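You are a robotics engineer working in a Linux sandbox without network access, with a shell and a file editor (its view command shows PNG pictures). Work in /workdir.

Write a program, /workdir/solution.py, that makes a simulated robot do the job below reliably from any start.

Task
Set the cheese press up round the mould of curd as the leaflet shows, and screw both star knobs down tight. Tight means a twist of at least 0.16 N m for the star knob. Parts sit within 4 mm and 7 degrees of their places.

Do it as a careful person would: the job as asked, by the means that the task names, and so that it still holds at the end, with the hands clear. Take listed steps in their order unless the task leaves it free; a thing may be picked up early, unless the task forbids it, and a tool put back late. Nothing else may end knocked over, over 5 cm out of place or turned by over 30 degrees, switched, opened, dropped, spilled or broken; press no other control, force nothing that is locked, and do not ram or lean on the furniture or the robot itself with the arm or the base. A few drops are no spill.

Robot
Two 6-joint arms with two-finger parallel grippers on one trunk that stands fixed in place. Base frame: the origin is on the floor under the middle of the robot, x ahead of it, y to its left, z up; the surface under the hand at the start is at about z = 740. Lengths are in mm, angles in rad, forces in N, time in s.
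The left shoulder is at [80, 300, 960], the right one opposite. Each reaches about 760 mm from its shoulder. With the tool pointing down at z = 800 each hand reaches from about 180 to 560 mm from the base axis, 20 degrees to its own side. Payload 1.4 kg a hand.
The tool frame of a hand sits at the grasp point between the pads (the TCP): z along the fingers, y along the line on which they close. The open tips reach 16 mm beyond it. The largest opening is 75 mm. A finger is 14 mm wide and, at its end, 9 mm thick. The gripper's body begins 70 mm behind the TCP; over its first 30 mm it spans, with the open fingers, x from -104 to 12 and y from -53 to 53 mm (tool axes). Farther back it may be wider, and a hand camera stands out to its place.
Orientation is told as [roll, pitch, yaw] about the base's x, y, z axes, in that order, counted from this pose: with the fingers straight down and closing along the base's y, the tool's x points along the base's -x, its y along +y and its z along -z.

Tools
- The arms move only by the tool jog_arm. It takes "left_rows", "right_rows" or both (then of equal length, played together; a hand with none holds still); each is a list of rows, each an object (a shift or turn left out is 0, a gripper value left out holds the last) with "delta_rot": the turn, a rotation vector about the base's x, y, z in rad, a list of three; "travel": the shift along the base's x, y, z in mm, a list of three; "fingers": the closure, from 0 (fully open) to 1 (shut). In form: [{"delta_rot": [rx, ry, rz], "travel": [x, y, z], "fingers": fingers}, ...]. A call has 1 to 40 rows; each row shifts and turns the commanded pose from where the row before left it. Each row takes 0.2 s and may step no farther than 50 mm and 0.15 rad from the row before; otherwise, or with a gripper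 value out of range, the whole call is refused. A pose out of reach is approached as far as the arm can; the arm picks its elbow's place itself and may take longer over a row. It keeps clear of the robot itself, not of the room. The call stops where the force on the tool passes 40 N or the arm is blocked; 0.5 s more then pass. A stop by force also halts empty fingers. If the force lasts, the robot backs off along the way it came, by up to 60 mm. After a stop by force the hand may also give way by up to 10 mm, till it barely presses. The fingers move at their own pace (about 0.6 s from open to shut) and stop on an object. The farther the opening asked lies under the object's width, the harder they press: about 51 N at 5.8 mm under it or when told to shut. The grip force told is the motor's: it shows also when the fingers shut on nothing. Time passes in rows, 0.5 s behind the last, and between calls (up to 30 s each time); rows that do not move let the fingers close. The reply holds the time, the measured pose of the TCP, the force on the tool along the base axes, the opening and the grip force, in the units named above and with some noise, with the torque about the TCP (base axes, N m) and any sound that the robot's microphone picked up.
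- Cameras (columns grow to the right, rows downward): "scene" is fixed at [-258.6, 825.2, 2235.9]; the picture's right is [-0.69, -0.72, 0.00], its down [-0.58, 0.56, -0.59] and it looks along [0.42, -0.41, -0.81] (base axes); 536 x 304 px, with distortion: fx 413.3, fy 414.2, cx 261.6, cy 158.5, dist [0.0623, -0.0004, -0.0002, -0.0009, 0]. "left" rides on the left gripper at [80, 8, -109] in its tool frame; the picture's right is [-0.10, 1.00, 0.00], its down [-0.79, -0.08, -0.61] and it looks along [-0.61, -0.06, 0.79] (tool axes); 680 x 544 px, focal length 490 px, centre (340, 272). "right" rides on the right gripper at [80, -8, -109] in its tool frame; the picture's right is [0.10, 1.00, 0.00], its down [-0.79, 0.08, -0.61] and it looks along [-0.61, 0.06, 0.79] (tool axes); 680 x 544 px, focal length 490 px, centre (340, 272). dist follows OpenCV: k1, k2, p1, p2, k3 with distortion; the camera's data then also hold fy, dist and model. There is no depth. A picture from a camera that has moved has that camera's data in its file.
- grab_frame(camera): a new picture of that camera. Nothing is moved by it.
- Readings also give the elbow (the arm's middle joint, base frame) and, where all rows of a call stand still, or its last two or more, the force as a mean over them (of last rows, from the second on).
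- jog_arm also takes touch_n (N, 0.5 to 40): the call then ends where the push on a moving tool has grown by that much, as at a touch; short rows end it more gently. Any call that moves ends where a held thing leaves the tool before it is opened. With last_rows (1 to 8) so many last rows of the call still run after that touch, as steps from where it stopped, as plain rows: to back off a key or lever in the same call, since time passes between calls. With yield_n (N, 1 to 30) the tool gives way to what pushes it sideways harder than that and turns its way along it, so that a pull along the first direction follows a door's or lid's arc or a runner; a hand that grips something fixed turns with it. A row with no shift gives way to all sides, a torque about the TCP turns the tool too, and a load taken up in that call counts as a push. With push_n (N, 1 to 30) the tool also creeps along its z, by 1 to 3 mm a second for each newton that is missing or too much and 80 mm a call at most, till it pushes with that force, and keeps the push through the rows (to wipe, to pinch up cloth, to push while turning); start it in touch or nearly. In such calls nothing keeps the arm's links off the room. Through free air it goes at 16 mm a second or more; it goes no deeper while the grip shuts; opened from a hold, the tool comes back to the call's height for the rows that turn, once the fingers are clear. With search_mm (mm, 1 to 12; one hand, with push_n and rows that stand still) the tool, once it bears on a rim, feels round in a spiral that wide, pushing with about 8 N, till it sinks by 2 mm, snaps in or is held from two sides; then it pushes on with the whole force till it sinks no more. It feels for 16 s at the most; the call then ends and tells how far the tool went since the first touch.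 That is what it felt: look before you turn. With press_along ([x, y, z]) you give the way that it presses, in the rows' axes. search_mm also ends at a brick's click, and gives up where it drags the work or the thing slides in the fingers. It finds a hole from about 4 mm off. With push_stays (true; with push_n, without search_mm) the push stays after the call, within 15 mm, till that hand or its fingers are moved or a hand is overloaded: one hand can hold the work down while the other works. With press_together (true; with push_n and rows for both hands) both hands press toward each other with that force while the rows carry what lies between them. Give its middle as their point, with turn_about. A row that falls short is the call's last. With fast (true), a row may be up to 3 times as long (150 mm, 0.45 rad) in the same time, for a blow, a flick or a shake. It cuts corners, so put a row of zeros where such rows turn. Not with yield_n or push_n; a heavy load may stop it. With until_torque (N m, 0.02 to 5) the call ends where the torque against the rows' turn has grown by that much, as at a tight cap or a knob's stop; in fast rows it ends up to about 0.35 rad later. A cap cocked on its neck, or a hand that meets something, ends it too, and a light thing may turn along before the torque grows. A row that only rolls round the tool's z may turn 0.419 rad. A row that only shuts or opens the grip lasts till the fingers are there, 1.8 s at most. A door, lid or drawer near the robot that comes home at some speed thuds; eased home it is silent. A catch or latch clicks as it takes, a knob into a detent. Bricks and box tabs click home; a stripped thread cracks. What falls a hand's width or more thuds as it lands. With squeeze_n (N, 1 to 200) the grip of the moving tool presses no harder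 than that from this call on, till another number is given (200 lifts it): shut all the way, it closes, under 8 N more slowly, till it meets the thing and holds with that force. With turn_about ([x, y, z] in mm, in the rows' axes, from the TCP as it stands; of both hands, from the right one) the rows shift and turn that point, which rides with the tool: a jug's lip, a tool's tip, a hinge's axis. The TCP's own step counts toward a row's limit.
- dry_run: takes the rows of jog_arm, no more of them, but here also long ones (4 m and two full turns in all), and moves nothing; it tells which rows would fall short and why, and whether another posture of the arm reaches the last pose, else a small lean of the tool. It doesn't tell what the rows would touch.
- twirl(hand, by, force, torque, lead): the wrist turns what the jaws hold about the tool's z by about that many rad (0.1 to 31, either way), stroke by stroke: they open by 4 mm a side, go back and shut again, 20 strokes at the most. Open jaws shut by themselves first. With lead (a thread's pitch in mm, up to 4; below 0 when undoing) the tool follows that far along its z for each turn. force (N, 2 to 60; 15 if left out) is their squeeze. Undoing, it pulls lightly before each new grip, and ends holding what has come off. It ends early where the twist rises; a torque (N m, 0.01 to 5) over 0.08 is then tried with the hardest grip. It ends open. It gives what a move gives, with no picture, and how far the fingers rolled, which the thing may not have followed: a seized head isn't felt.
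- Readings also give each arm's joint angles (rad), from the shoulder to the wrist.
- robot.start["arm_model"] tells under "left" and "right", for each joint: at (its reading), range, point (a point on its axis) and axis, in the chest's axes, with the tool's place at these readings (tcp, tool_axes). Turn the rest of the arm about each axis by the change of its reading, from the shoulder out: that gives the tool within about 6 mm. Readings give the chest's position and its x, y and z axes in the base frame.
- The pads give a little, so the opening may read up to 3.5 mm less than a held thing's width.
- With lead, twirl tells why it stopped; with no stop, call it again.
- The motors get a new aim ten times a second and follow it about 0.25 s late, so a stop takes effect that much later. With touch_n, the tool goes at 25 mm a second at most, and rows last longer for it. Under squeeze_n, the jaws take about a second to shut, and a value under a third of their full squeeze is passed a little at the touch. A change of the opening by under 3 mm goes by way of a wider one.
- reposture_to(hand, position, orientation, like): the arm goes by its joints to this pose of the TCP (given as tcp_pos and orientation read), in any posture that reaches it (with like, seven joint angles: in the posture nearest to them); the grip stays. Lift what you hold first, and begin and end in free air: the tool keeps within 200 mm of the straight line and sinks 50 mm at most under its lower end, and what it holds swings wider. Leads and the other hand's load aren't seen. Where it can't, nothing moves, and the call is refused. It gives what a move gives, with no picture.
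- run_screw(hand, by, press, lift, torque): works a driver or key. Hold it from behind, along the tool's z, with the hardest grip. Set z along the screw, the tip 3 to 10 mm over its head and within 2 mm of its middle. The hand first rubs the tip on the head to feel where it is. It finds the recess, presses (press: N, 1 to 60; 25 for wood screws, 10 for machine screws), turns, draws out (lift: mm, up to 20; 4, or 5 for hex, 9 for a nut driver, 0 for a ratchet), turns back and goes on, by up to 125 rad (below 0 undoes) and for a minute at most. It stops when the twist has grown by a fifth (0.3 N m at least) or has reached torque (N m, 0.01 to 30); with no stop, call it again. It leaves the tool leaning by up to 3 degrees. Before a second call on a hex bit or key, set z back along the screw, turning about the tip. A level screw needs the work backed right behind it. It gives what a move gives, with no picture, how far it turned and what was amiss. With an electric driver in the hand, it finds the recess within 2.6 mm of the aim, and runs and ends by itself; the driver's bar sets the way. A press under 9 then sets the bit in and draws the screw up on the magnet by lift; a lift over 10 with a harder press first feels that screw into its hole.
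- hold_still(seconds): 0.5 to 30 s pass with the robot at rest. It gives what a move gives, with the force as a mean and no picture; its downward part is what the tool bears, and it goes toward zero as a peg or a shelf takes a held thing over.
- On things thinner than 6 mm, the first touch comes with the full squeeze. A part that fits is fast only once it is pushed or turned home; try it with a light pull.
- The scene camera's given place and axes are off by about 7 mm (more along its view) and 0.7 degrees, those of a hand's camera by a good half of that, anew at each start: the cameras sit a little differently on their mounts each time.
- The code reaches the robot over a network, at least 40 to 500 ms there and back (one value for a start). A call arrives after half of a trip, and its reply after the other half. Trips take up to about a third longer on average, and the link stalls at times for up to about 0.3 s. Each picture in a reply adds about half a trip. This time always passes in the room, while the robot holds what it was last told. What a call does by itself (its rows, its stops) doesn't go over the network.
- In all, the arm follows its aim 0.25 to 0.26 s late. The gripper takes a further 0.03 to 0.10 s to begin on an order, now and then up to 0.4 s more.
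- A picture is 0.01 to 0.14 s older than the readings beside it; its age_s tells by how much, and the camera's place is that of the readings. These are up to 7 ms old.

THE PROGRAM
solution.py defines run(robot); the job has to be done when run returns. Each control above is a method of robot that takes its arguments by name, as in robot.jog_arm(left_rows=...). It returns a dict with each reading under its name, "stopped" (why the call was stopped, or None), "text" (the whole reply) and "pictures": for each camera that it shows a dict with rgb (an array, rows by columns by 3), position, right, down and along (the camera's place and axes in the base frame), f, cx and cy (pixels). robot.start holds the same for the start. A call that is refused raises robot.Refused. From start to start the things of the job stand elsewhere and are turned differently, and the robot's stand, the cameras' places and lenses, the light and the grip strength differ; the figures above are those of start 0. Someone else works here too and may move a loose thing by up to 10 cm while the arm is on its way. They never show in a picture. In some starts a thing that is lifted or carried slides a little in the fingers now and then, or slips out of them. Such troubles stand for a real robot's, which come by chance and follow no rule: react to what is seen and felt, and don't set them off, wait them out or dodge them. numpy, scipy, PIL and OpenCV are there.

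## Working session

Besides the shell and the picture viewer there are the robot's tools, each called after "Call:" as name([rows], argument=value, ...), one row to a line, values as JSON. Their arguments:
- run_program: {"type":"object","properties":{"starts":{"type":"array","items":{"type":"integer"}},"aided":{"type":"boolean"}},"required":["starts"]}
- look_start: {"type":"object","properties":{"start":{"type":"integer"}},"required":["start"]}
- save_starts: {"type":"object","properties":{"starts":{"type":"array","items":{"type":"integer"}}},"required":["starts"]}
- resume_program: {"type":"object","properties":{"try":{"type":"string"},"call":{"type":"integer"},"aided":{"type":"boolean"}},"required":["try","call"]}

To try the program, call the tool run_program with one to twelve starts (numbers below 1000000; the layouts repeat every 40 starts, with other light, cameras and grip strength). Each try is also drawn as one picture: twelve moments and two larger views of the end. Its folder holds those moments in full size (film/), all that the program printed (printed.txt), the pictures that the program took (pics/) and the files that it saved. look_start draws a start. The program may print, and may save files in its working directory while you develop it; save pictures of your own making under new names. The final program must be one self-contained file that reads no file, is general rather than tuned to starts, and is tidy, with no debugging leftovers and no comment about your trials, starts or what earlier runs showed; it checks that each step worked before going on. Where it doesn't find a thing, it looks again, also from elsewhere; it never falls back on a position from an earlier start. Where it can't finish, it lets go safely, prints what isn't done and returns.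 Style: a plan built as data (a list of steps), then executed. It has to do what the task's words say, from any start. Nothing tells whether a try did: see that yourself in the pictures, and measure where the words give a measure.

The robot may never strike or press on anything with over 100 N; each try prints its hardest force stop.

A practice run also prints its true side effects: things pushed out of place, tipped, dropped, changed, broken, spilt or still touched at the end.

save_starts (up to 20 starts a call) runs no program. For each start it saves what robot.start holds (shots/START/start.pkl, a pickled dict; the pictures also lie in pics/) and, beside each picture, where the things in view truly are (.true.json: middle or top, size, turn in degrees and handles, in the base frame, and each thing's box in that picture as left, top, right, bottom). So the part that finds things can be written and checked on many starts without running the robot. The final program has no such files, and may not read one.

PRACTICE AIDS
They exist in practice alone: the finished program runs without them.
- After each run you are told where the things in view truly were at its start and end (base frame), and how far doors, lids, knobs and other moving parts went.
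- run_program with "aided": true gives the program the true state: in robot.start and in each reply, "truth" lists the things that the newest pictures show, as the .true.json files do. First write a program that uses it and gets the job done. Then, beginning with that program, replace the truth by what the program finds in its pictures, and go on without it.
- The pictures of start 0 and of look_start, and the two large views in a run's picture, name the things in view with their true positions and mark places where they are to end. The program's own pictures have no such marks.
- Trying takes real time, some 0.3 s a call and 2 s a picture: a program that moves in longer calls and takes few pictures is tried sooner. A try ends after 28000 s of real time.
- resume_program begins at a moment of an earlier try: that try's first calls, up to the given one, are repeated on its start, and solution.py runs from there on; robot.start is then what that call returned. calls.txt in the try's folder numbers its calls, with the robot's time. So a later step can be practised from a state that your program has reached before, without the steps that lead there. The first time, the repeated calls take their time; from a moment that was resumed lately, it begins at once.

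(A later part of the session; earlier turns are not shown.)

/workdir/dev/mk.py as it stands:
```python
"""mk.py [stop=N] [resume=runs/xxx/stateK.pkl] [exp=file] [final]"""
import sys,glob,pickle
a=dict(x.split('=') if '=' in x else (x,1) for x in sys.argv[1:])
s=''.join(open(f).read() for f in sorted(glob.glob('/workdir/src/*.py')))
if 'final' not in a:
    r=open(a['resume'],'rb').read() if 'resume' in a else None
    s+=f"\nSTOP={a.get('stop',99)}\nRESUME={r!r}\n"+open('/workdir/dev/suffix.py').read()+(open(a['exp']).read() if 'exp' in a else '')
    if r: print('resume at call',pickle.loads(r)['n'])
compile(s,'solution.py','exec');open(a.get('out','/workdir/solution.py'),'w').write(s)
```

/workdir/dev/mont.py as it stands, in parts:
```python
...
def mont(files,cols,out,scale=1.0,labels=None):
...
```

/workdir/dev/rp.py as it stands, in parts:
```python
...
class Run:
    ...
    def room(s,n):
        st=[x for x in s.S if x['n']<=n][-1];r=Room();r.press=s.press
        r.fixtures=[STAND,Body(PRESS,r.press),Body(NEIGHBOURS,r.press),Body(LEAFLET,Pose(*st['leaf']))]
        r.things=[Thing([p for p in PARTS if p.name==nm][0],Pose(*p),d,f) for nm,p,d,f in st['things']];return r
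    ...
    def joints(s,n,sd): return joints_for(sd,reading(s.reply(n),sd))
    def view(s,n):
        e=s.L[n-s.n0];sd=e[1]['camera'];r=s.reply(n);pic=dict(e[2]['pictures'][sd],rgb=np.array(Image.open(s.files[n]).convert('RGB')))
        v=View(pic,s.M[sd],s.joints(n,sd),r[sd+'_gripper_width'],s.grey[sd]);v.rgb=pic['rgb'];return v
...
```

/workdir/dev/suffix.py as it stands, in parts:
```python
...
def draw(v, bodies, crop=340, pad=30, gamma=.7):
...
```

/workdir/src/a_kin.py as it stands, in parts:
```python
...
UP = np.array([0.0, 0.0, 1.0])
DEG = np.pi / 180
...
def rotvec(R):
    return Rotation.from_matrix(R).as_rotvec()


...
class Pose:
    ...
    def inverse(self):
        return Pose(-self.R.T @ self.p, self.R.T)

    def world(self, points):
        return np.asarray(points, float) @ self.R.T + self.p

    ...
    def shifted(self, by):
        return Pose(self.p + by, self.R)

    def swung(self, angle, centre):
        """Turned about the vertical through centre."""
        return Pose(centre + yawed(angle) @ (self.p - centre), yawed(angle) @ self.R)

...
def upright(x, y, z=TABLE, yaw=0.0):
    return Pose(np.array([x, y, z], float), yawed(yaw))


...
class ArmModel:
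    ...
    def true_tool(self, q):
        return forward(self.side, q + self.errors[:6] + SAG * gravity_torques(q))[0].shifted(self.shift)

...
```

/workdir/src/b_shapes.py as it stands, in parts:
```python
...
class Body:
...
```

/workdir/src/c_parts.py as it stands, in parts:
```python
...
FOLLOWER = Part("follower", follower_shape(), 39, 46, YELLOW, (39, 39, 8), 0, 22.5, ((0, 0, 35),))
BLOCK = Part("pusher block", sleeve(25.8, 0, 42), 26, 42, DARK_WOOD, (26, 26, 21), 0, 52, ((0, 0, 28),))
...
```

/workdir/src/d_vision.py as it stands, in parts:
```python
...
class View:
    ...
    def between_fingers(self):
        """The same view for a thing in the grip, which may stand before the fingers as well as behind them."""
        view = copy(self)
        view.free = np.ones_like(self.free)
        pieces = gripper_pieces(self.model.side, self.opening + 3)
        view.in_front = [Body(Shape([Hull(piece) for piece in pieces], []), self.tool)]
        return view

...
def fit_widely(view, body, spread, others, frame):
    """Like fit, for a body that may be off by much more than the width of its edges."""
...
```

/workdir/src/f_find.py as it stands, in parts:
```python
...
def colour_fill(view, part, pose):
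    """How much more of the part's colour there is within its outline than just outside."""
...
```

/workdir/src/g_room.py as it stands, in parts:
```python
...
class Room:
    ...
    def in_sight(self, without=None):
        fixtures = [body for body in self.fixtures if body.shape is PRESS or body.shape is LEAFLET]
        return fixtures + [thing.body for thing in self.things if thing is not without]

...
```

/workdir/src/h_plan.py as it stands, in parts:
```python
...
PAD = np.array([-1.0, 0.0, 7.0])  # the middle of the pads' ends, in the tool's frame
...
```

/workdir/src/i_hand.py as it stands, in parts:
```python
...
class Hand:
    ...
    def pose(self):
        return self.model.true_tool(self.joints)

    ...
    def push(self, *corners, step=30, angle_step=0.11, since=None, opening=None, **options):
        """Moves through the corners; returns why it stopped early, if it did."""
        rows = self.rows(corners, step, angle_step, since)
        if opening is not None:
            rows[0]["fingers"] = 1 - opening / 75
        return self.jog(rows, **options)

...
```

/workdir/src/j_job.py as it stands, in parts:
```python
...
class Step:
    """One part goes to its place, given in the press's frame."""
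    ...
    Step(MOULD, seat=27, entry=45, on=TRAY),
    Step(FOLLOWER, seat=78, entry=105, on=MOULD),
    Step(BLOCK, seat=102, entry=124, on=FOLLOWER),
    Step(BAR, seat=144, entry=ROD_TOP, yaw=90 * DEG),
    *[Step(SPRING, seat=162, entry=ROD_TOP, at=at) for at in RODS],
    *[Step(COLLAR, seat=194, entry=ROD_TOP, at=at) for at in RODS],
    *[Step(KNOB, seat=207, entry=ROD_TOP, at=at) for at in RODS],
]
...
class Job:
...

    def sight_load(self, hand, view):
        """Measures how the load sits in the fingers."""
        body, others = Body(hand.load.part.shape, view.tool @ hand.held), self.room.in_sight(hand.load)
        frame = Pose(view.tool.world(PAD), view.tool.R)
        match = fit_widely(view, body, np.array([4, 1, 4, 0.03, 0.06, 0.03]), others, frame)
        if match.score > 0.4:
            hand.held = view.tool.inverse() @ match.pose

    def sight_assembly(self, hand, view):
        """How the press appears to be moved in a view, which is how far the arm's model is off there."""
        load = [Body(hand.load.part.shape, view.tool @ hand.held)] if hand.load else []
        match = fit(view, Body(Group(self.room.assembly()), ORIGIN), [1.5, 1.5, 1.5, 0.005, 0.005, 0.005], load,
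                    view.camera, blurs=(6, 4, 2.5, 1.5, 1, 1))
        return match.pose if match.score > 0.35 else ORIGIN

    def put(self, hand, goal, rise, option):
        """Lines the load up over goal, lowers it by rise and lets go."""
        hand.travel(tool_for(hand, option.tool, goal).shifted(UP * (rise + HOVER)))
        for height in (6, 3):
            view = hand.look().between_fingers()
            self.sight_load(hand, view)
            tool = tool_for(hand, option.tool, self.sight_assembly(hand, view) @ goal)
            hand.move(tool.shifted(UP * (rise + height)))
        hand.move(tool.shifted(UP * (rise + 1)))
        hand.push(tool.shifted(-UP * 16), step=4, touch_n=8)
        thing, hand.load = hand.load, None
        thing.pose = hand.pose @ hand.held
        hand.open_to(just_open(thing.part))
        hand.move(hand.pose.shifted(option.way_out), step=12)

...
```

View /workdir/start0/pics/000_scene.png

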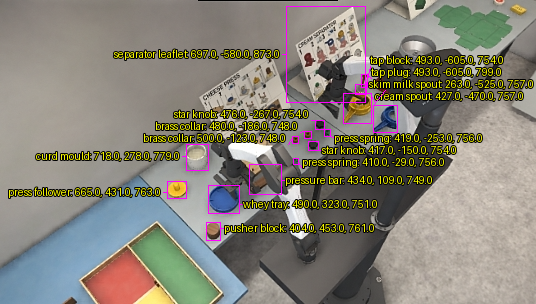

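View /workdir/start0/pics/000_right.png

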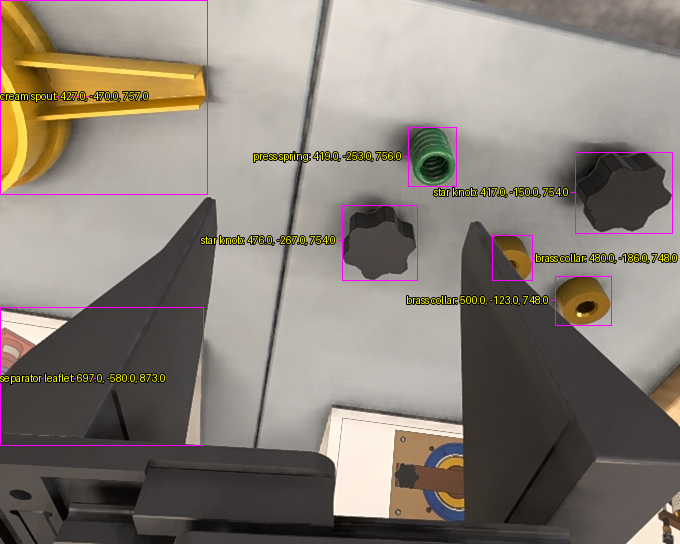

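```bash
cd /workdir && cut -c1-210 runs/011_start17/lines.txt; cat runs/011_start17/printed.txt | tail -5; ls runs/011_start17 runs/011_start17/film; head -5 runs/011_start17/calls.txt; tail -3 runs/011_start17/calls.txt
```

```text
[87] STATE 2
[88]   mv l 2 [558. 346. 918.] err [ 1.7 -3.7  2.1] [ 0.4 -1.  -0.3] F [-4.4, -0.8, -1.4] w 14.0  
[89]   open l 75 -> 74.8 0.0 
[90]  scan 3s foll(635,362)~3
[90] plan follower [635.4 362.  740. ] y-0.0 l0.0 left tilt 35 cost 0.3 yaw 10>-30 direct 2s
[91]   mv l 1 [602. 356. 821.] err [4.  1.1 2.7] [-0.1 -0.3 -0.4] F [-6.8, -1.4, 0.9] w 74.8  
[92]   open l 46.5 -> 46.9 0.1 
[93]  match follower [634.7 362.6 739.7] y-0.0 l0.0 shift [-0.8  0.7 -0.3] 0.70 0.96
[94]   mv l 2 [630. 362. 780.] err [-3.9 -0.7 -2.9] [ 0.   0.6 -0. ] F [-2.4, -0.2, 1.7] w 46.9  
[95]   mv l 1 [630. 362. 780.] err [ 1.2 -0.7  0.2] [-0.1 -0.1  0.1] F [-3.4, -0.5, 1.4] w 46.9  
[96]   mv l 1 [630. 362. 780.] err [ 0.8  0.3 -1.2] [-0.1 -0.3  0.1] F [0.7, -0.4, 1.0] w 46.9  
[97]   mv l 1 [630. 362. 780.] err [-2.3  0.2 -3.3] [-0.   0.3  0.1] F [0.7, -0.2, -0.8] w 46.9  
[98]  match follower [635.2 362.3 740. ] y-0.0 l0.1 shift [ 0.5 -0.4  0.3] 0.67 0.90
[99]   mv l 1 [630. 361. 780.] err [-0.7  0.2  0.1] [0.  0.2 0. ] F [1.0, -0.5, -0.4] w 46.9  
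[100]   open l 0 -> 22.0 50.0 
[101]   mv l 1 [629. 362. 807.] err [-2.7 -0.8 -6.4] [-0.1  0.7  0.1] F [1.8, -0.1, -2.2] w 22.0  
[102]  load shift [ 1.1  1.  -1. ] turn [-0.2  0.5  0.1] 0.74
[102] put [453.2  46.4 818. ] y0.2 l0.0 cost 0.1 yaw -30 out [-24.7  14.5  41. ]
[103]   mv l 3 [448.  49. 896.] err [-0.3  1.8  6.7] [-0.3 -0.7 -0. ] F [0.9, 0.2, -1.5] w 22.0  
[104]  load shift [ 0.  -0.  -0.2] turn [ 0.3 -0.  -0.2] 0.75
[104]  assembly [ 1.2  0.2 -0. ] 0.62 n206
[105]   mv l 1 [449.  49. 890.] err [-0.6  1.8 -0.5] [-0.   0.3  0. ] F [-1.2, 0.4, -0.7] w 22.0  
[106]  load shift [ 0.1 -0.  -0.2] turn [ 0.   0.1 -0. ] 0.78
[106]  assembly [ 1.2  0.4 -0.5] 0.58 n242
[107]   mv l 1 [450.  49. 887.] err [ 1.6 -0.6  0.5] [-0.2  0.1  0. ] F [2.1, -1.8, 1.3] w 22.3  
[108]   mv l 1 [450.  49. 885.] err [ 0.5 -0.5  0.2] [ 0.2  0.  -0. ] F [1.1, 0.4, -0.1] w 22.3  
[109]   mv l 1 [450.  49. 841.] err [ 1.4 -1.6 20.1] [-0.2 -0.3 -0.1] F [-1.4, 1.5, 1.5] w 22.3 stopped in row 11 (left hand): the force on the tool changed by as much as  
[110]   open l 32.5 -> 32.4 0.1 
[111]   mv l 1 [428.  61. 902.] err [ 3.1 -1.1 -2.9] [-0.  -0.2 -0. ] F [1.4, -0.7, 0.8] w 32.4  
[112]  assembly [ 0.1 -1.  -0.1] 0.56 n431
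[112] confirm follower left [ 1.5 -0.7 81.6] y-40.1 l0.4 seen [ 1.2 -0.4 81.9] y-40.1 l0.5
[112] STATE 3
[113]   mv l 2 [332. 391. 879.] err [-1.9 -0.9 -1.9] [ 0.1 -0.1 -0.1] F [-0.9, -0.6, -0.2] w 32.4  
[114]   open l 75 -> 74.3 0.0 
[115]  scan 2s bloc(353,405)~2
[115] plan pusher block [353.4 405.1 740.4] y-0.0 l0.0 left tilt 25 cost 0.4 yaw 20>-30 direct 5s
[116]   mv l 1 [330. 396. 820.] err [-0.1 -0.5  1.5] [-0.3  0.3 -0.3] F [1.2, 1.0, 1.6] w 74.3  
[117]  match pusher block [354.2 404.  740.2] y-0.0 l0.0 shift [ 0.8 -1.1 -0.2] 0.91 0.96
[118]   mv l 2 [351. 403. 774.] err [0.5 2.2 2.2] [ 0.4 -0.3  0.2] F [-3.0, 0.1, 1.0] w 74.3  
[119]   mv l 1 [351. 403. 774.] err [0.1 1.4 1. ] [-0.  -0.2  0.2] F [0.1, -0.7, 0.9] w 74.3  
[120]   mv l 1 [351. 403. 774.] err [ 0.5  1.  -0. ] [ 0.  -0.3  0.2] F [0.0, 1.4, 0.7] w 74.3  
[121]  match pusher block [353.6 403.9 740.8] y-0.0 l0.1 shift [-0.6 -0.   0.7] 0.76 0.94
[122]   mv l 1 [350. 403. 775.] err [-1.7 -0.7 -1.1] [-0.2  0.5 -0.2] F [1.1, 0.0, -0.8] w 74.3  
[123]   mv l 1 [350. 403. 775.] err [ 0.4 -0.1 -0.8] [-0.  -0.1 -0.2] F [1.0, 0.8, -0.3] w 74.3  
[124]   open l 0 -> 50.5 49.6 
[125]   mv l 1 [349. 401. 801.] err [-0.5 -1.3 -1. ] [-0.3  0.3  0. ] F [0.1, 0.1, -1.0] w 49.3  
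[126]  load shift [0. 0. 0.] turn [0. 0. 0.] 0.22
[126] put [455.4  45.3 842. ] y0.2 l0.0 cost 0.4 yaw -30 out [-18.1  10.5  45.4]
[127]   mv l 2 [450.  47. 909.] err [-0.1 -0.1  2.2] [-0.5 -0.9  0. ] F [4.9, -2.7, -0.2] w 49.3  
[128]  load shift [0. 0. 0.] turn [0. 0. 0.] 0.30
[128]  assembly [ 1.3 -0.1 -0.7] 0.50 n290
[129]   mv l 1 [451.  47. 902.] err [-0.4  0.5 -0.5] [0.2 0.1 0.1] F [-0.6, 0.6, -0.3] w 49.3  
[130]  load shift [0. 0. 0.] turn [0. 0. 0.] 0.29
[130]  assembly [ 1.2  0.1 -1.1] 0.50 n298
[131]   mv l 1 [451.  47. 899.] err [-0.   0.3  1.6] [0.2 0.1 0.1] F [1.1, 0.1, 0.1] w 49.3  
[132]   mv l 1 [451.  47. 897.] err [-0.7 -0.5 -1.8] [ 0.1  0.1 -0.4] F [0.2, 0.3, 1.1] w 49.3  
[133]   mv l 1 [451.  47. 858.] err [ 2.2 -1.1 30.3] [-0.4 -0.4 -0.3] F [-1.1, 0.9, 0.6] w 49.3 stopped in row 7 (left hand): the force on the tool changed by as much as w 
[134]   open l 62 -> 62.3 0.1 
[135]   mv l 1 [436.  57. 933.] err [ 0.1  1.4 -5.2] [0.2 0.2 0.1] F [1.1, -1.1, 0.7] w 62.3  
[136]  assembly [ 0.9 -0.2 -0.8] 0.40 n479
[136] confirm pusher block left [  4.7  -1.7 115.2] y-50.3 l0.6 seen [  2.1  -1.7 115.3] y-50.5 l0.9
[136] STATE 4
[137]   mv l 1 [264.  71. 942.] err [1.7 2.8 1.1] [ 0.1 -0.   0.1] F [1.2, -1.2, 0.7] w 62.3  
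[138]   open l 75 -> 75.1 0.2 
[139]  scan 5s knob(474,-136)~4 knob(385,-172)~4 coll(337,-111)~3 bar(311,31)~3
[139] plan bar [310.6  31.  742.1] y85.4 l0.0 left tilt 15 cost 2.0 yaw -95>-90 direct 2s
[140]   mv l 1 [316. 101. 811.] err [-0.3 -3.7  3.3] [-0.2 -0.  -0. ] F [0.1, -0.2, 1.8] w 75.1  
[141]   open l 60 -> 60.2 0.0 
[142]  match bar [309.4  31.1 742.7] y85.5 l0.0 shift [-1.2  0.1  0.6] 0.94 0.87
[143]   mv l 2 [314.  89. 763.] err [0.3 0.3 0.1] [-0.3 -0.  -0.3] F [0.2, 0.1, 0.6] w 60.2  
[144]  match bar [308.5  30.2 742.3] y85.3 l0.0 shift [-0.9 -0.9 -0.4] 0.93 0.88
[145]   mv l 1 [313.  88. 763.] err [-0.6  0.8 -0.8] [0.2 0.1 0.3] F [-1.1, 2.3, -0.6] w 60.2  
[146]   mv l 1 [313.  88. 763.] err [-0.4  0.8 -0.6] [ 0.2  0.  -0.1] F [0.5, -0.7, -0.1] w 60.2  
[147]   open l 0 -> 34.9 49.7 
[148]   mv l 1 [313.  88. 789.] err [-4.8  3.9 -4.1] [ 0.7  0.8 -0.1] F [0.4, 0.0, -2.7] w 34.9  
[149]  load shift [ 0.  -0.1  0.3] turn [ 0.1  0.3 -0.4] 0.88
[149] put [454.2  45.7 884. ] y90.2 l0.0 cost 1.2 yaw -90 out [-0.1 13.1 48.3]
[150]   mv l 2 [454. 104. 984.] err [ 1.3 -3.1  2.6] [ 0.  -0.4  0.1] F [-7.9, 3.3, -4.7] w 34.9  
[151]  load shift [ 0.  -0.   0.1] turn [0. 0. 0.] 0.91
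[151]  assembly [ 1.3  0.1 -0.2] 0.57 n210
[152]   mv l 1 [455. 104. 978.] err [ 0.8  0.6 -3.7] [0.2 0.4 0.3] F [4.0, -2.3, 0.8] w 34.9  
[153]  load shift [ 0.1 -0.   0.1] turn [-0.   0.1  0. ] 0.89
[153]  assembly [ 1.  -0.9 -0. ] 0.49 n232
[154]   mv l 1 [455. 103. 975.] err [0.6 0.5 0.4] [ 0.2  0.2 -0.1] F [2.7, -0.9, 0.4] w 34.9  
[155]   mv l 1 [455. 103. 973.] err [-0.3  0.4  0.5] [-0.2 -0.5  0. ] F [2.6, -0.8, 0.5] w 34.9  
[156]   mv l 1 [455. 103. 888.] err [-1.  -0.1 28.6] [ 0.1  0.  -0.2] F [0.4, 0.5, -1.2] w 34.9 stopped in row 16 (left hand): the force on the tool changed by as much as  
[157]   open l 46 -> 46.0 0.1 
[158]   mv l 1 [457. 114. 966.] err [-1.3 -0.6 -1.6] [0.1 0.  0.2] F [-0.3, 0.0, -0.5] w 46.0  
[159]  assembly [ 0.9 -0.8 -0.1] 0.39 n665
[159] confirm bar left [  0.2  -1.2 156.6] y89.9 l0.1 seen [ -1.6  -0.4 156.1] y90.0 l0.2
[159] STATE 5
calls 159 cpu 40 troubles []
runs/011_start17:
calls.txt
film
film.png
lines.txt
log.pkl
ov
pics
printed.txt
solution.py
state2.pkl
state3.pkl
state4.pkl
state5.pkl

runs/011_start17/film:
00_0s.png
01_20s.png
02_43s.png
03_80s.png
04_107s.png
05_129s.png
06_163s.png
07_205s.png
08_241s.png
09_270s.png
10_330s.png
11_392s.png
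1 1.8 s jog_arm
2 3.7 s jog_arm
3 5.4 s jog_arm
4 7.9 s jog_arm
5 8.2 s grab_frame
157 389.2 s jog_arm
158 391.2 s jog_arm
159 391.6 s grab_frame
```

```bash
cd /workdir && ls -la --time-style=full-iso runs/007_start17 runs/007_start23 runs/010_start17 runs/011_start17 | cut -c24-; ls runs/005_start6/pics | head -50; cat dev/fin.py dev/mont.py
```

```text
nt     4096 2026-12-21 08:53:33.169495769 +0000 .
nt     4096 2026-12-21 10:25:37.165686150 +0000 ..
nt     1328 1970-01-01 00:00:00.000000000 +0000 calls.txt
nt     4096 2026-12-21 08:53:33.121495767 +0000 film
nt  1409213 1970-01-01 00:00:00.000000000 +0000 film.png
nt 27989249 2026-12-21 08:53:20.365495327 +0000 log.pkl
nt     4096 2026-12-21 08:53:15.830094519 +0000 pics
nt        0 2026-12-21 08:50:51.339498752 +0000 printed.txt
nt     6298 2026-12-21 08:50:49.998420754 +0000 solution.py



nt     4096 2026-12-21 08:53:18.757495272 +0000 .
nt     4096 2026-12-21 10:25:37.165686150 +0000 ..
nt     1318 1970-01-01 00:00:00.000000000 +0000 calls.txt
nt     4096 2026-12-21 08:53:18.693495270 +0000 film
nt  1409586 1970-01-01 00:00:00.000000000 +0000 film.png
nt 27994625 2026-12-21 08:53:06.053494834 +0000 log.pkl
nt     4096 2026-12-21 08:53:02.345494706 +0000 pics
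nt        0 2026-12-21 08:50:51.666399718 +0000 printed.txt
nt     6298 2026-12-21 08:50:50.313062452 +0000 solution.py



nt    4096 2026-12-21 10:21:07.617676860 +0000 .
nt    4096 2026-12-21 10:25:37.165686150 +0000 ..
nt    2065 1970-01-01 00:00:00.000000000 +0000 calls.txt
nt    4096 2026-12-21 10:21:07.557676858 +0000 film
nt 1425702 1970-01-01 00:00:00.000000000 +0000 film.png
nt   10520 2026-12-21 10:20:42.278239862 +0000 lines.txt
nt  173621 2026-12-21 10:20:42.280103400 +0000 log.pkl
nt    4096 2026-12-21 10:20:29.913675560 +0000 ov
nt    4096 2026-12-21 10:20:29.113504404 +0000 pics
nt     397 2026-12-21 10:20:42.280103400 +0000 printed.txt
nt   77268 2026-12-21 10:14:22.651822096 +0000 solution.py
nt    5007 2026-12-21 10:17:31.926909534 +0000 state0.pkl
nt    5009 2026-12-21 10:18:41.942307369 +0000 state1.pkl
nt    5007 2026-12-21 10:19:55.643322314 +0000 state2.pkl



nt    4096 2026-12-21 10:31:59.673699332 +0000 .
nt    4096 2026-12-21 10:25:37.165686150 +0000 ..
nt    3195 1970-01-01 00:00:00.000000000 +0000 calls.txt
nt    4096 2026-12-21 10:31:59.637699331 +0000 film
nt 1416332 1970-01-01 00:00:00.000000000 +0000 film.png
nt    6869 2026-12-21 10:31:43.765326615 +0000 lines.txt
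nt  122851 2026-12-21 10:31:43.766695718 +0000 log.pkl
nt    4096 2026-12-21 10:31:43.733698783 +0000 ov
nt    4096 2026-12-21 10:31:43.397591067 +0000 pics
nt      29 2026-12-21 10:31:43.766695718 +0000 printed.txt
nt   89399 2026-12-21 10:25:37.175403726 +0000 solution.py
nt    5041 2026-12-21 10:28:38.849713170 +0000 state2.pkl
nt    5043 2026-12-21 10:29:41.885087568 +0000 state3.pkl
nt    5040 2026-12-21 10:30:44.733929178 +0000 state4.pkl
nt    5048 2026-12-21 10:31:43.765045459 +0000 state5.pkl
000_left.json
000_left.png
000_right.json
000_right.png
000_scene.json
000_scene.png
003_right.json
003_right.png
006_right.json
006_right.png
008_right.json
008_right.png
010_right.json
010_right.png
012_right.json
012_right.png
015_right.json
015_right.png
017_right.json
017_right.png
020_right.json
020_right.png
023_right.json
023_right.png
025_right.json
025_right.png
028_right.json
028_right.png
031_left.json
031_left.png
034_left.json
034_left.png
036_left.json
036_left.png
039_left.json
039_left.png
import sys,glob,pickle,time
sys.path.insert(0,'/workdir/dev')
from mont import mont
for _f in sorted(glob.glob('/workdir/src/*.py')): exec(compile(open(_f).read(),_f,'exec'))
np.set_printoptions(linewidth=200,suppress=True,precision=2)
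def reading(r,sd): return Pose(np.array(r[sd+'_tcp_pos']),Rotation.from_euler('xyz',r[sd+'_orientation']).as_matrix()@FINGERS_DOWN)
def mkview(e,M,grey):
    sd=e[1];v=View(e[3],M[sd],joints_for(sd,reading(e[5],sd)),e[5][sd+'_gripper_width'],grey[sd]);v.rgb=e[3]['rgb'];v.tag=e[2];return v
def draw(v,bodies,z=1,crop=False,gamma=.7,others=(),pad=25):
    img=(255*(v.rgb[:,:,::-1]/255.)**gamma*(0.7+0.3*v.free[...,None])).astype(np.uint8)
    U=[v.outline(b,[o for o in bodies if o is not b]+list(others))[1] for b in bodies];o=np.zeros(2)
    if crop and len(U[0]):
        lo,hi=U[0].min(0),U[0].max(0);r=int((hi-lo).max()/2+pad);o=((lo+hi)/2-r).round();z=crop/(2*r)
        img=cv2.warpAffine(img,np.array([[1,0,-o[0]],[0,1,-o[1]]]),(2*r,2*r))
    img=cv2.resize(img,None,fx=z,fy=z,interpolation=cv2.INTER_CUBIC)
    for k,uu in enumerate(U):
        for u in uu: cv2.circle(img,tuple((((u-o+.5)*z-.5)*16).round().astype(int).tolist()),14,[(0,0,255),(0,255,0),(255,0,255)][min(k,2)],-1,cv2.LINE_AA,4)
    return img[::-1,::-1].copy()
def calrun(path,verbose=False):
    L=pickle.load(open(path,'rb'));P=[e for e in L if e[0]=='pic'];M={s:ArmModel(s,np.array([0,.473,1.623,1.049,1.57,0])) for s in SIDES};S=[];press=None
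    grey={s:table_grey([e for e in P if e[1]==s][0][3]['rgb']) for s in SIDES}
    for sd in SIDES:
        for e in [e for e in P if e[1]==sd and e[2]=='finger'][:1]:
            S.append(sight_fingers(mkview(e,M,grey)));calibrate(list(M.values()),S,press or upright(0,0))
        for e in [e for e in P if e[1]==sd and e[2]=='cal']:
            v=mkview(e,M,grey);r=find_board(v);s=sight_press(v,r) if r else None
            if s: S.append(s);press,ms=calibrate(list(M.values()),S,press or r)
            if verbose: print(sd,r and r.p,s is not None,press and press.p)
    if verbose:
        print(ms,heading(press.R[:,0])/DEG)
        for m in M.values(): print(m.errors*np.r_[[1/DEG]*6,1,1,1,[1/DEG]*3,1,1,1])
    return L,P,M,grey,press,S
import sys,cv2,numpy as np
def mont(files,cols,out,scale=1.0,labels=None):
    ims=[cv2.imread(f) if isinstance(f,str) else f for f in files]
    ims=[cv2.resize(i,None,fx=scale,fy=scale,interpolation=cv2.INTER_AREA if scale<1 else cv2.INTER_CUBIC) for i in ims]
    h=max(i.shape[0] for i in ims);w=max(i.shape[1] for i in ims)
    rows=(len(ims)+cols-1)//cols
    M=np.zeros((rows*h,cols*w,3),np.uint8)
    for k,i in enumerate(ims):
        r,c=divmod(k,cols);M[r*h:r*h+i.shape[0],c*w:c*w+i.shape[1]]=i
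        l=labels[k] if labels else (files[k][-28:] if isinstance(files[k],str) else str(k))
        cv2.putText(M,l,(c*w+3,r*h+14),0,0.45,(0,0,0),3);cv2.putText(M,l,(c*w+3,r*h+14),0,0.45,(0,255,255),1)
    cv2.imwrite(out,M)
if __name__=='__main__':
    mont(sys.argv[4:],int(sys.argv[2]),sys.argv[1],float(sys.argv[3]))
```

```bash
cd /workdir && cat > dev/y1.py <<'E'
from rp import *
R=Run('011');room=R.room(126);th=[t for t in room.things if t.part is BLOCK][0]
tool=R.M['left'].true_tool(R.joints(124,'left'));held=tool.inverse()@upright(353.6,403.9,740.8)
I=[]
for n in (126,128,130):
    v=R.view(n).between_fingers();others=room.in_sight(th);frame=Pose(v.tool.world(PAD),v.tool.R);pose=v.tool@held
    for dz,sp in ((0,[4,1,4,.03,.06,.03]),(12,[10,1,10,.03,.2,.03]),(10,[6,1,6,.03,.1,.03]),(20,[6,1,6,.03,.1,.03])):
        t0=time.time();m=fit_widely(v,Body(BLOCK.shape,pose.shifted(-UP*dz)),np.array(sp),others,frame)
        print(n,dz,m.pose.p-pose.p,rotvec(m.pose.R@pose.R.T)/DEG,round(m.score,2),m.samples,round(colour_fill(v,BLOCK,m.pose),2),round(time.time()-t0,1))
        if dz==12: I.append(draw(v,[Body(BLOCK.shape,m.pose)],crop=480,others=others,pad=60))
mont(I,3,'dev/m1.png',1,['']*3)
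E
python dev/y1.py
```

```text
126 0 [-0.83 -0.76  0.29] [-0.06  0.23 -0.04] 0.21 138 0.36 0.8
126 12 [ -0.62  -0.47 -24.66] [ 0.67 -0.3  -0.04] 0.84 138 0.96 0.7
126 10 [ -0.7   -0.49 -24.61] [ 0.67 -0.27 -0.04] 0.84 138 0.96 0.7
126 20 [ -0.62  -0.48 -24.66] [ 0.64 -0.3  -0.05] 0.84 138 0.96 0.7
128 0 [-1.63  0.33 -0.81] [ 0.65  0.73 -0.05] 0.31 138 0.36 0.7
128 12 [  0.09  -0.64 -24.61] [-0.62 -1.01 -0.03] 0.78 138 0.97 0.7
128 10 [  0.03  -0.58 -24.54] [-0.59 -1.01 -0.03] 0.79 138 0.97 0.7
128 20 [  0.09  -0.65 -24.62] [-0.64 -0.99 -0.03] 0.78 138 0.97 0.6
130 0 [-1.92  0.53 -0.27] [ 0.31  0.74 -0.03] 0.28 138 0.38 0.6
130 12 [ -0.35  -0.39 -24.61] [-0.65 -1.   -0.04] 0.76 138 0.95 0.7
130 10 [ -0.41  -0.35 -24.54] [-0.62 -0.99 -0.04] 0.77 138 0.95 0.8
130 20 [ -0.35  -0.39 -24.61] [-0.64 -0.97 -0.04] 0.76 138 0.95 0.6
```

View /workdir/dev/m1.png

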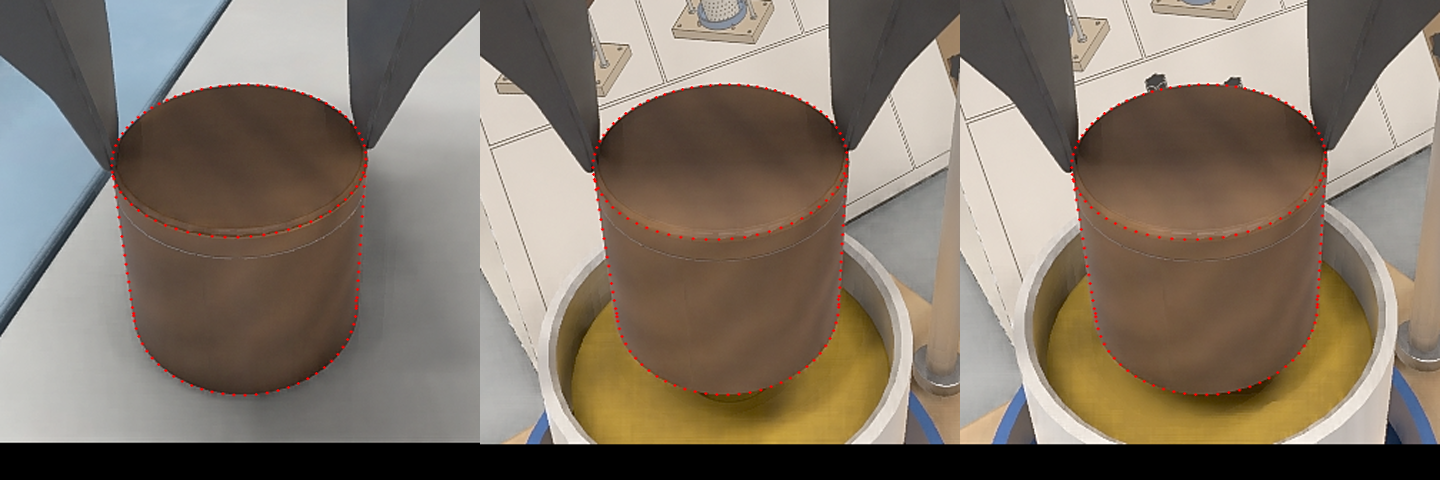

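```bash
cd /workdir && python - <<'E'
import re,pickle
s=open('src/j_job.py').read()
s=s.replace("Step(FOLLOWER, seat=78,","Step(FOLLOWER, seat=80,").replace("seat=102, entry=124","seat=91, entry=126").replace("seat=144","seat=133").replace("seat=162","seat=151").replace("seat=194","seat=183").replace("seat=207","seat=199")
a=s.index("    def sight_load(");b=s.index("    def sight_assembly(")
s=s[:a]+'''    def sight_load(self, hand, view):
        """Measures how the load sits in the fingers, where it may have slid or swung."""
        part, others = hand.load.part, self.room.in_sight(hand.load)
        pose, frame, matches = view.tool @ hand.held, Pose(view.tool.world(PAD), view.tool.R), []
        for drop, shift, swing in ((0, 4, 0.06), (10, 10, 0.2)):
            spread = np.array([shift, 1, shift, 0.03, swing, 0.03])
            matches.append(fit_widely(view, Body(part.shape, pose.shifted(-UP * drop)), spread, others, frame))
            if matches[-1].score > 0.6:
                break
        best = max(matches, key=lambda match: match.score)
        if best.score > 0.4:
            hand.held = view.tool.inverse() @ best.pose

'''+s[b:]
s=s.replace('''        hand.push(tool.shifted(-UP * 16), step=4, touch_n=8)
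''','''        for force in (8, 12):
            if hand.pose.p[2] - tool.p[2] > 4:
                hand.push(tool.shifted(-UP * 12), step=4, touch_n=force)
''')
open('src/j_job.py','w').write(s)
st=pickle.load(open('runs/011_start17/state5.pkl','rb'))
for n,p,d,f in st['things']:
    if n=='pusher block':p[0][2]=831
    if n=='bar':p[0][2]=873
    if n=='follower':p[0][2]=820
    print(n,p[0].round(1),d,f)
pickle.dump(st,open('dev/s17_5.pkl','wb'))
E
python dev/mk.py stop=9 resume=dev/s17_5.pkl
```

```text
star knob [ 474.1 -135.8  741.4] 4.046328562445435 False
star knob [ 384.7 -171.9  741.9] 3.900463287252566 False
collar [ 336.9 -110.8  740.9] 3.4414681838053625 False
collar [ 368.1 -250.6  741. ] 2.8878701451689692 False
spring [ 310.6 -179.4  741.1] 4.494635684446633 False
spring [ 462.8 -233.8  741.6] 3.292623800138626 False
bar [452.6  45.3 873. ] 3.2133239115842858 True
mould [453.2  46.4 767.7] 2.5163635325772917 True
whey tray [454.5  46.2 761.9] 2.5726090848853294 True
pusher block [456.2  44.  831. ] 2.1991394471484256 True
follower [455.4  45.3 820. ] 2.6564823653851817 True
resume at call 159
```

Call:
resume_program(try="011_start17", call=159)

```text
start 17: the program ran to its end; ended at 658 s after 127 calls; force stops 0; side effects: none; picture: runs/012_start17/film.png
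truly, at the start (base frame, mm): whey tray middle [346.0, 228.0, 751.0], turned -88.0 degrees; curd mould middle [508.0, 314.0, 779.0], turned -157.0 degrees; press follower middle [635.0, 360.0, 763.0], turned 142.0 degrees; pusher block middle [355.0, 404.0, 761.0], turned 41.0 degrees; pressure bar middle [309.0, 32.0, 749.0], turned -95.0 degrees; press spring middle [309.0, -180.0, 756.0], turned -12.0 degrees; brass collar middle [368.0, -249.0, 748.0], turned -36.0 degrees; press spring middle [463.0, -232.0, 756.0], turned -160.0 degrees; brass collar middle [335.0, -109.0, 748.0], turned -5.0 degrees; star knob middle [473.0, -135.0, 754.0], turned 70.0 degrees; star knob middle [383.0, -171.0, 754.0], turned -144.0 degrees; press leaflet middle [642.0, -142.0, 873.0], turned -90.0 degrees; separator leaflet middle [597.0, -630.0, 873.0], turned -90.0 degrees; linen tray middle [288.0, 702.0, 758.0], turned -90.0 degrees
truly, at the end (base frame, mm): whey tray middle [455.0, 45.0, 773.0], turned -148.0 degrees; curd mould middle [456.0, 45.0, 806.0], turned 135.0 degrees; press follower middle [456.0, 45.0, 842.0], turned 103.0 degrees; pusher block middle [457.0, 46.0, 852.0], turned -8.0 degrees; pressure bar middle [283.0, 60.0, 749.0], turned -132.0 degrees; press spring middle [453.0, 134.0, 783.0], turned 28.0 degrees; brass collar middle [454.0, -43.0, 807.0], turned 0.0 degrees; press spring middle [452.0, -45.0, 783.0], turned -144.0 degrees; brass collar middle [454.0, 133.0, 807.0], turned 29.0 degrees; star knob middle [473.0, -135.0, 754.0], turned 70.0 degrees; star knob middle [383.0, -171.0, 754.0], turned -144.0 degrees; press leaflet middle [642.0, -142.0, 873.0], turned -90.0 degrees; linen tray middle [288.0, 702.0, 758.0], turned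 -90.0 degrees
calls 286 cpu 73 troubles ['[198] TROUBLE the spring is not where it was', '[210] TROUBLE the spring is not where it was']
```

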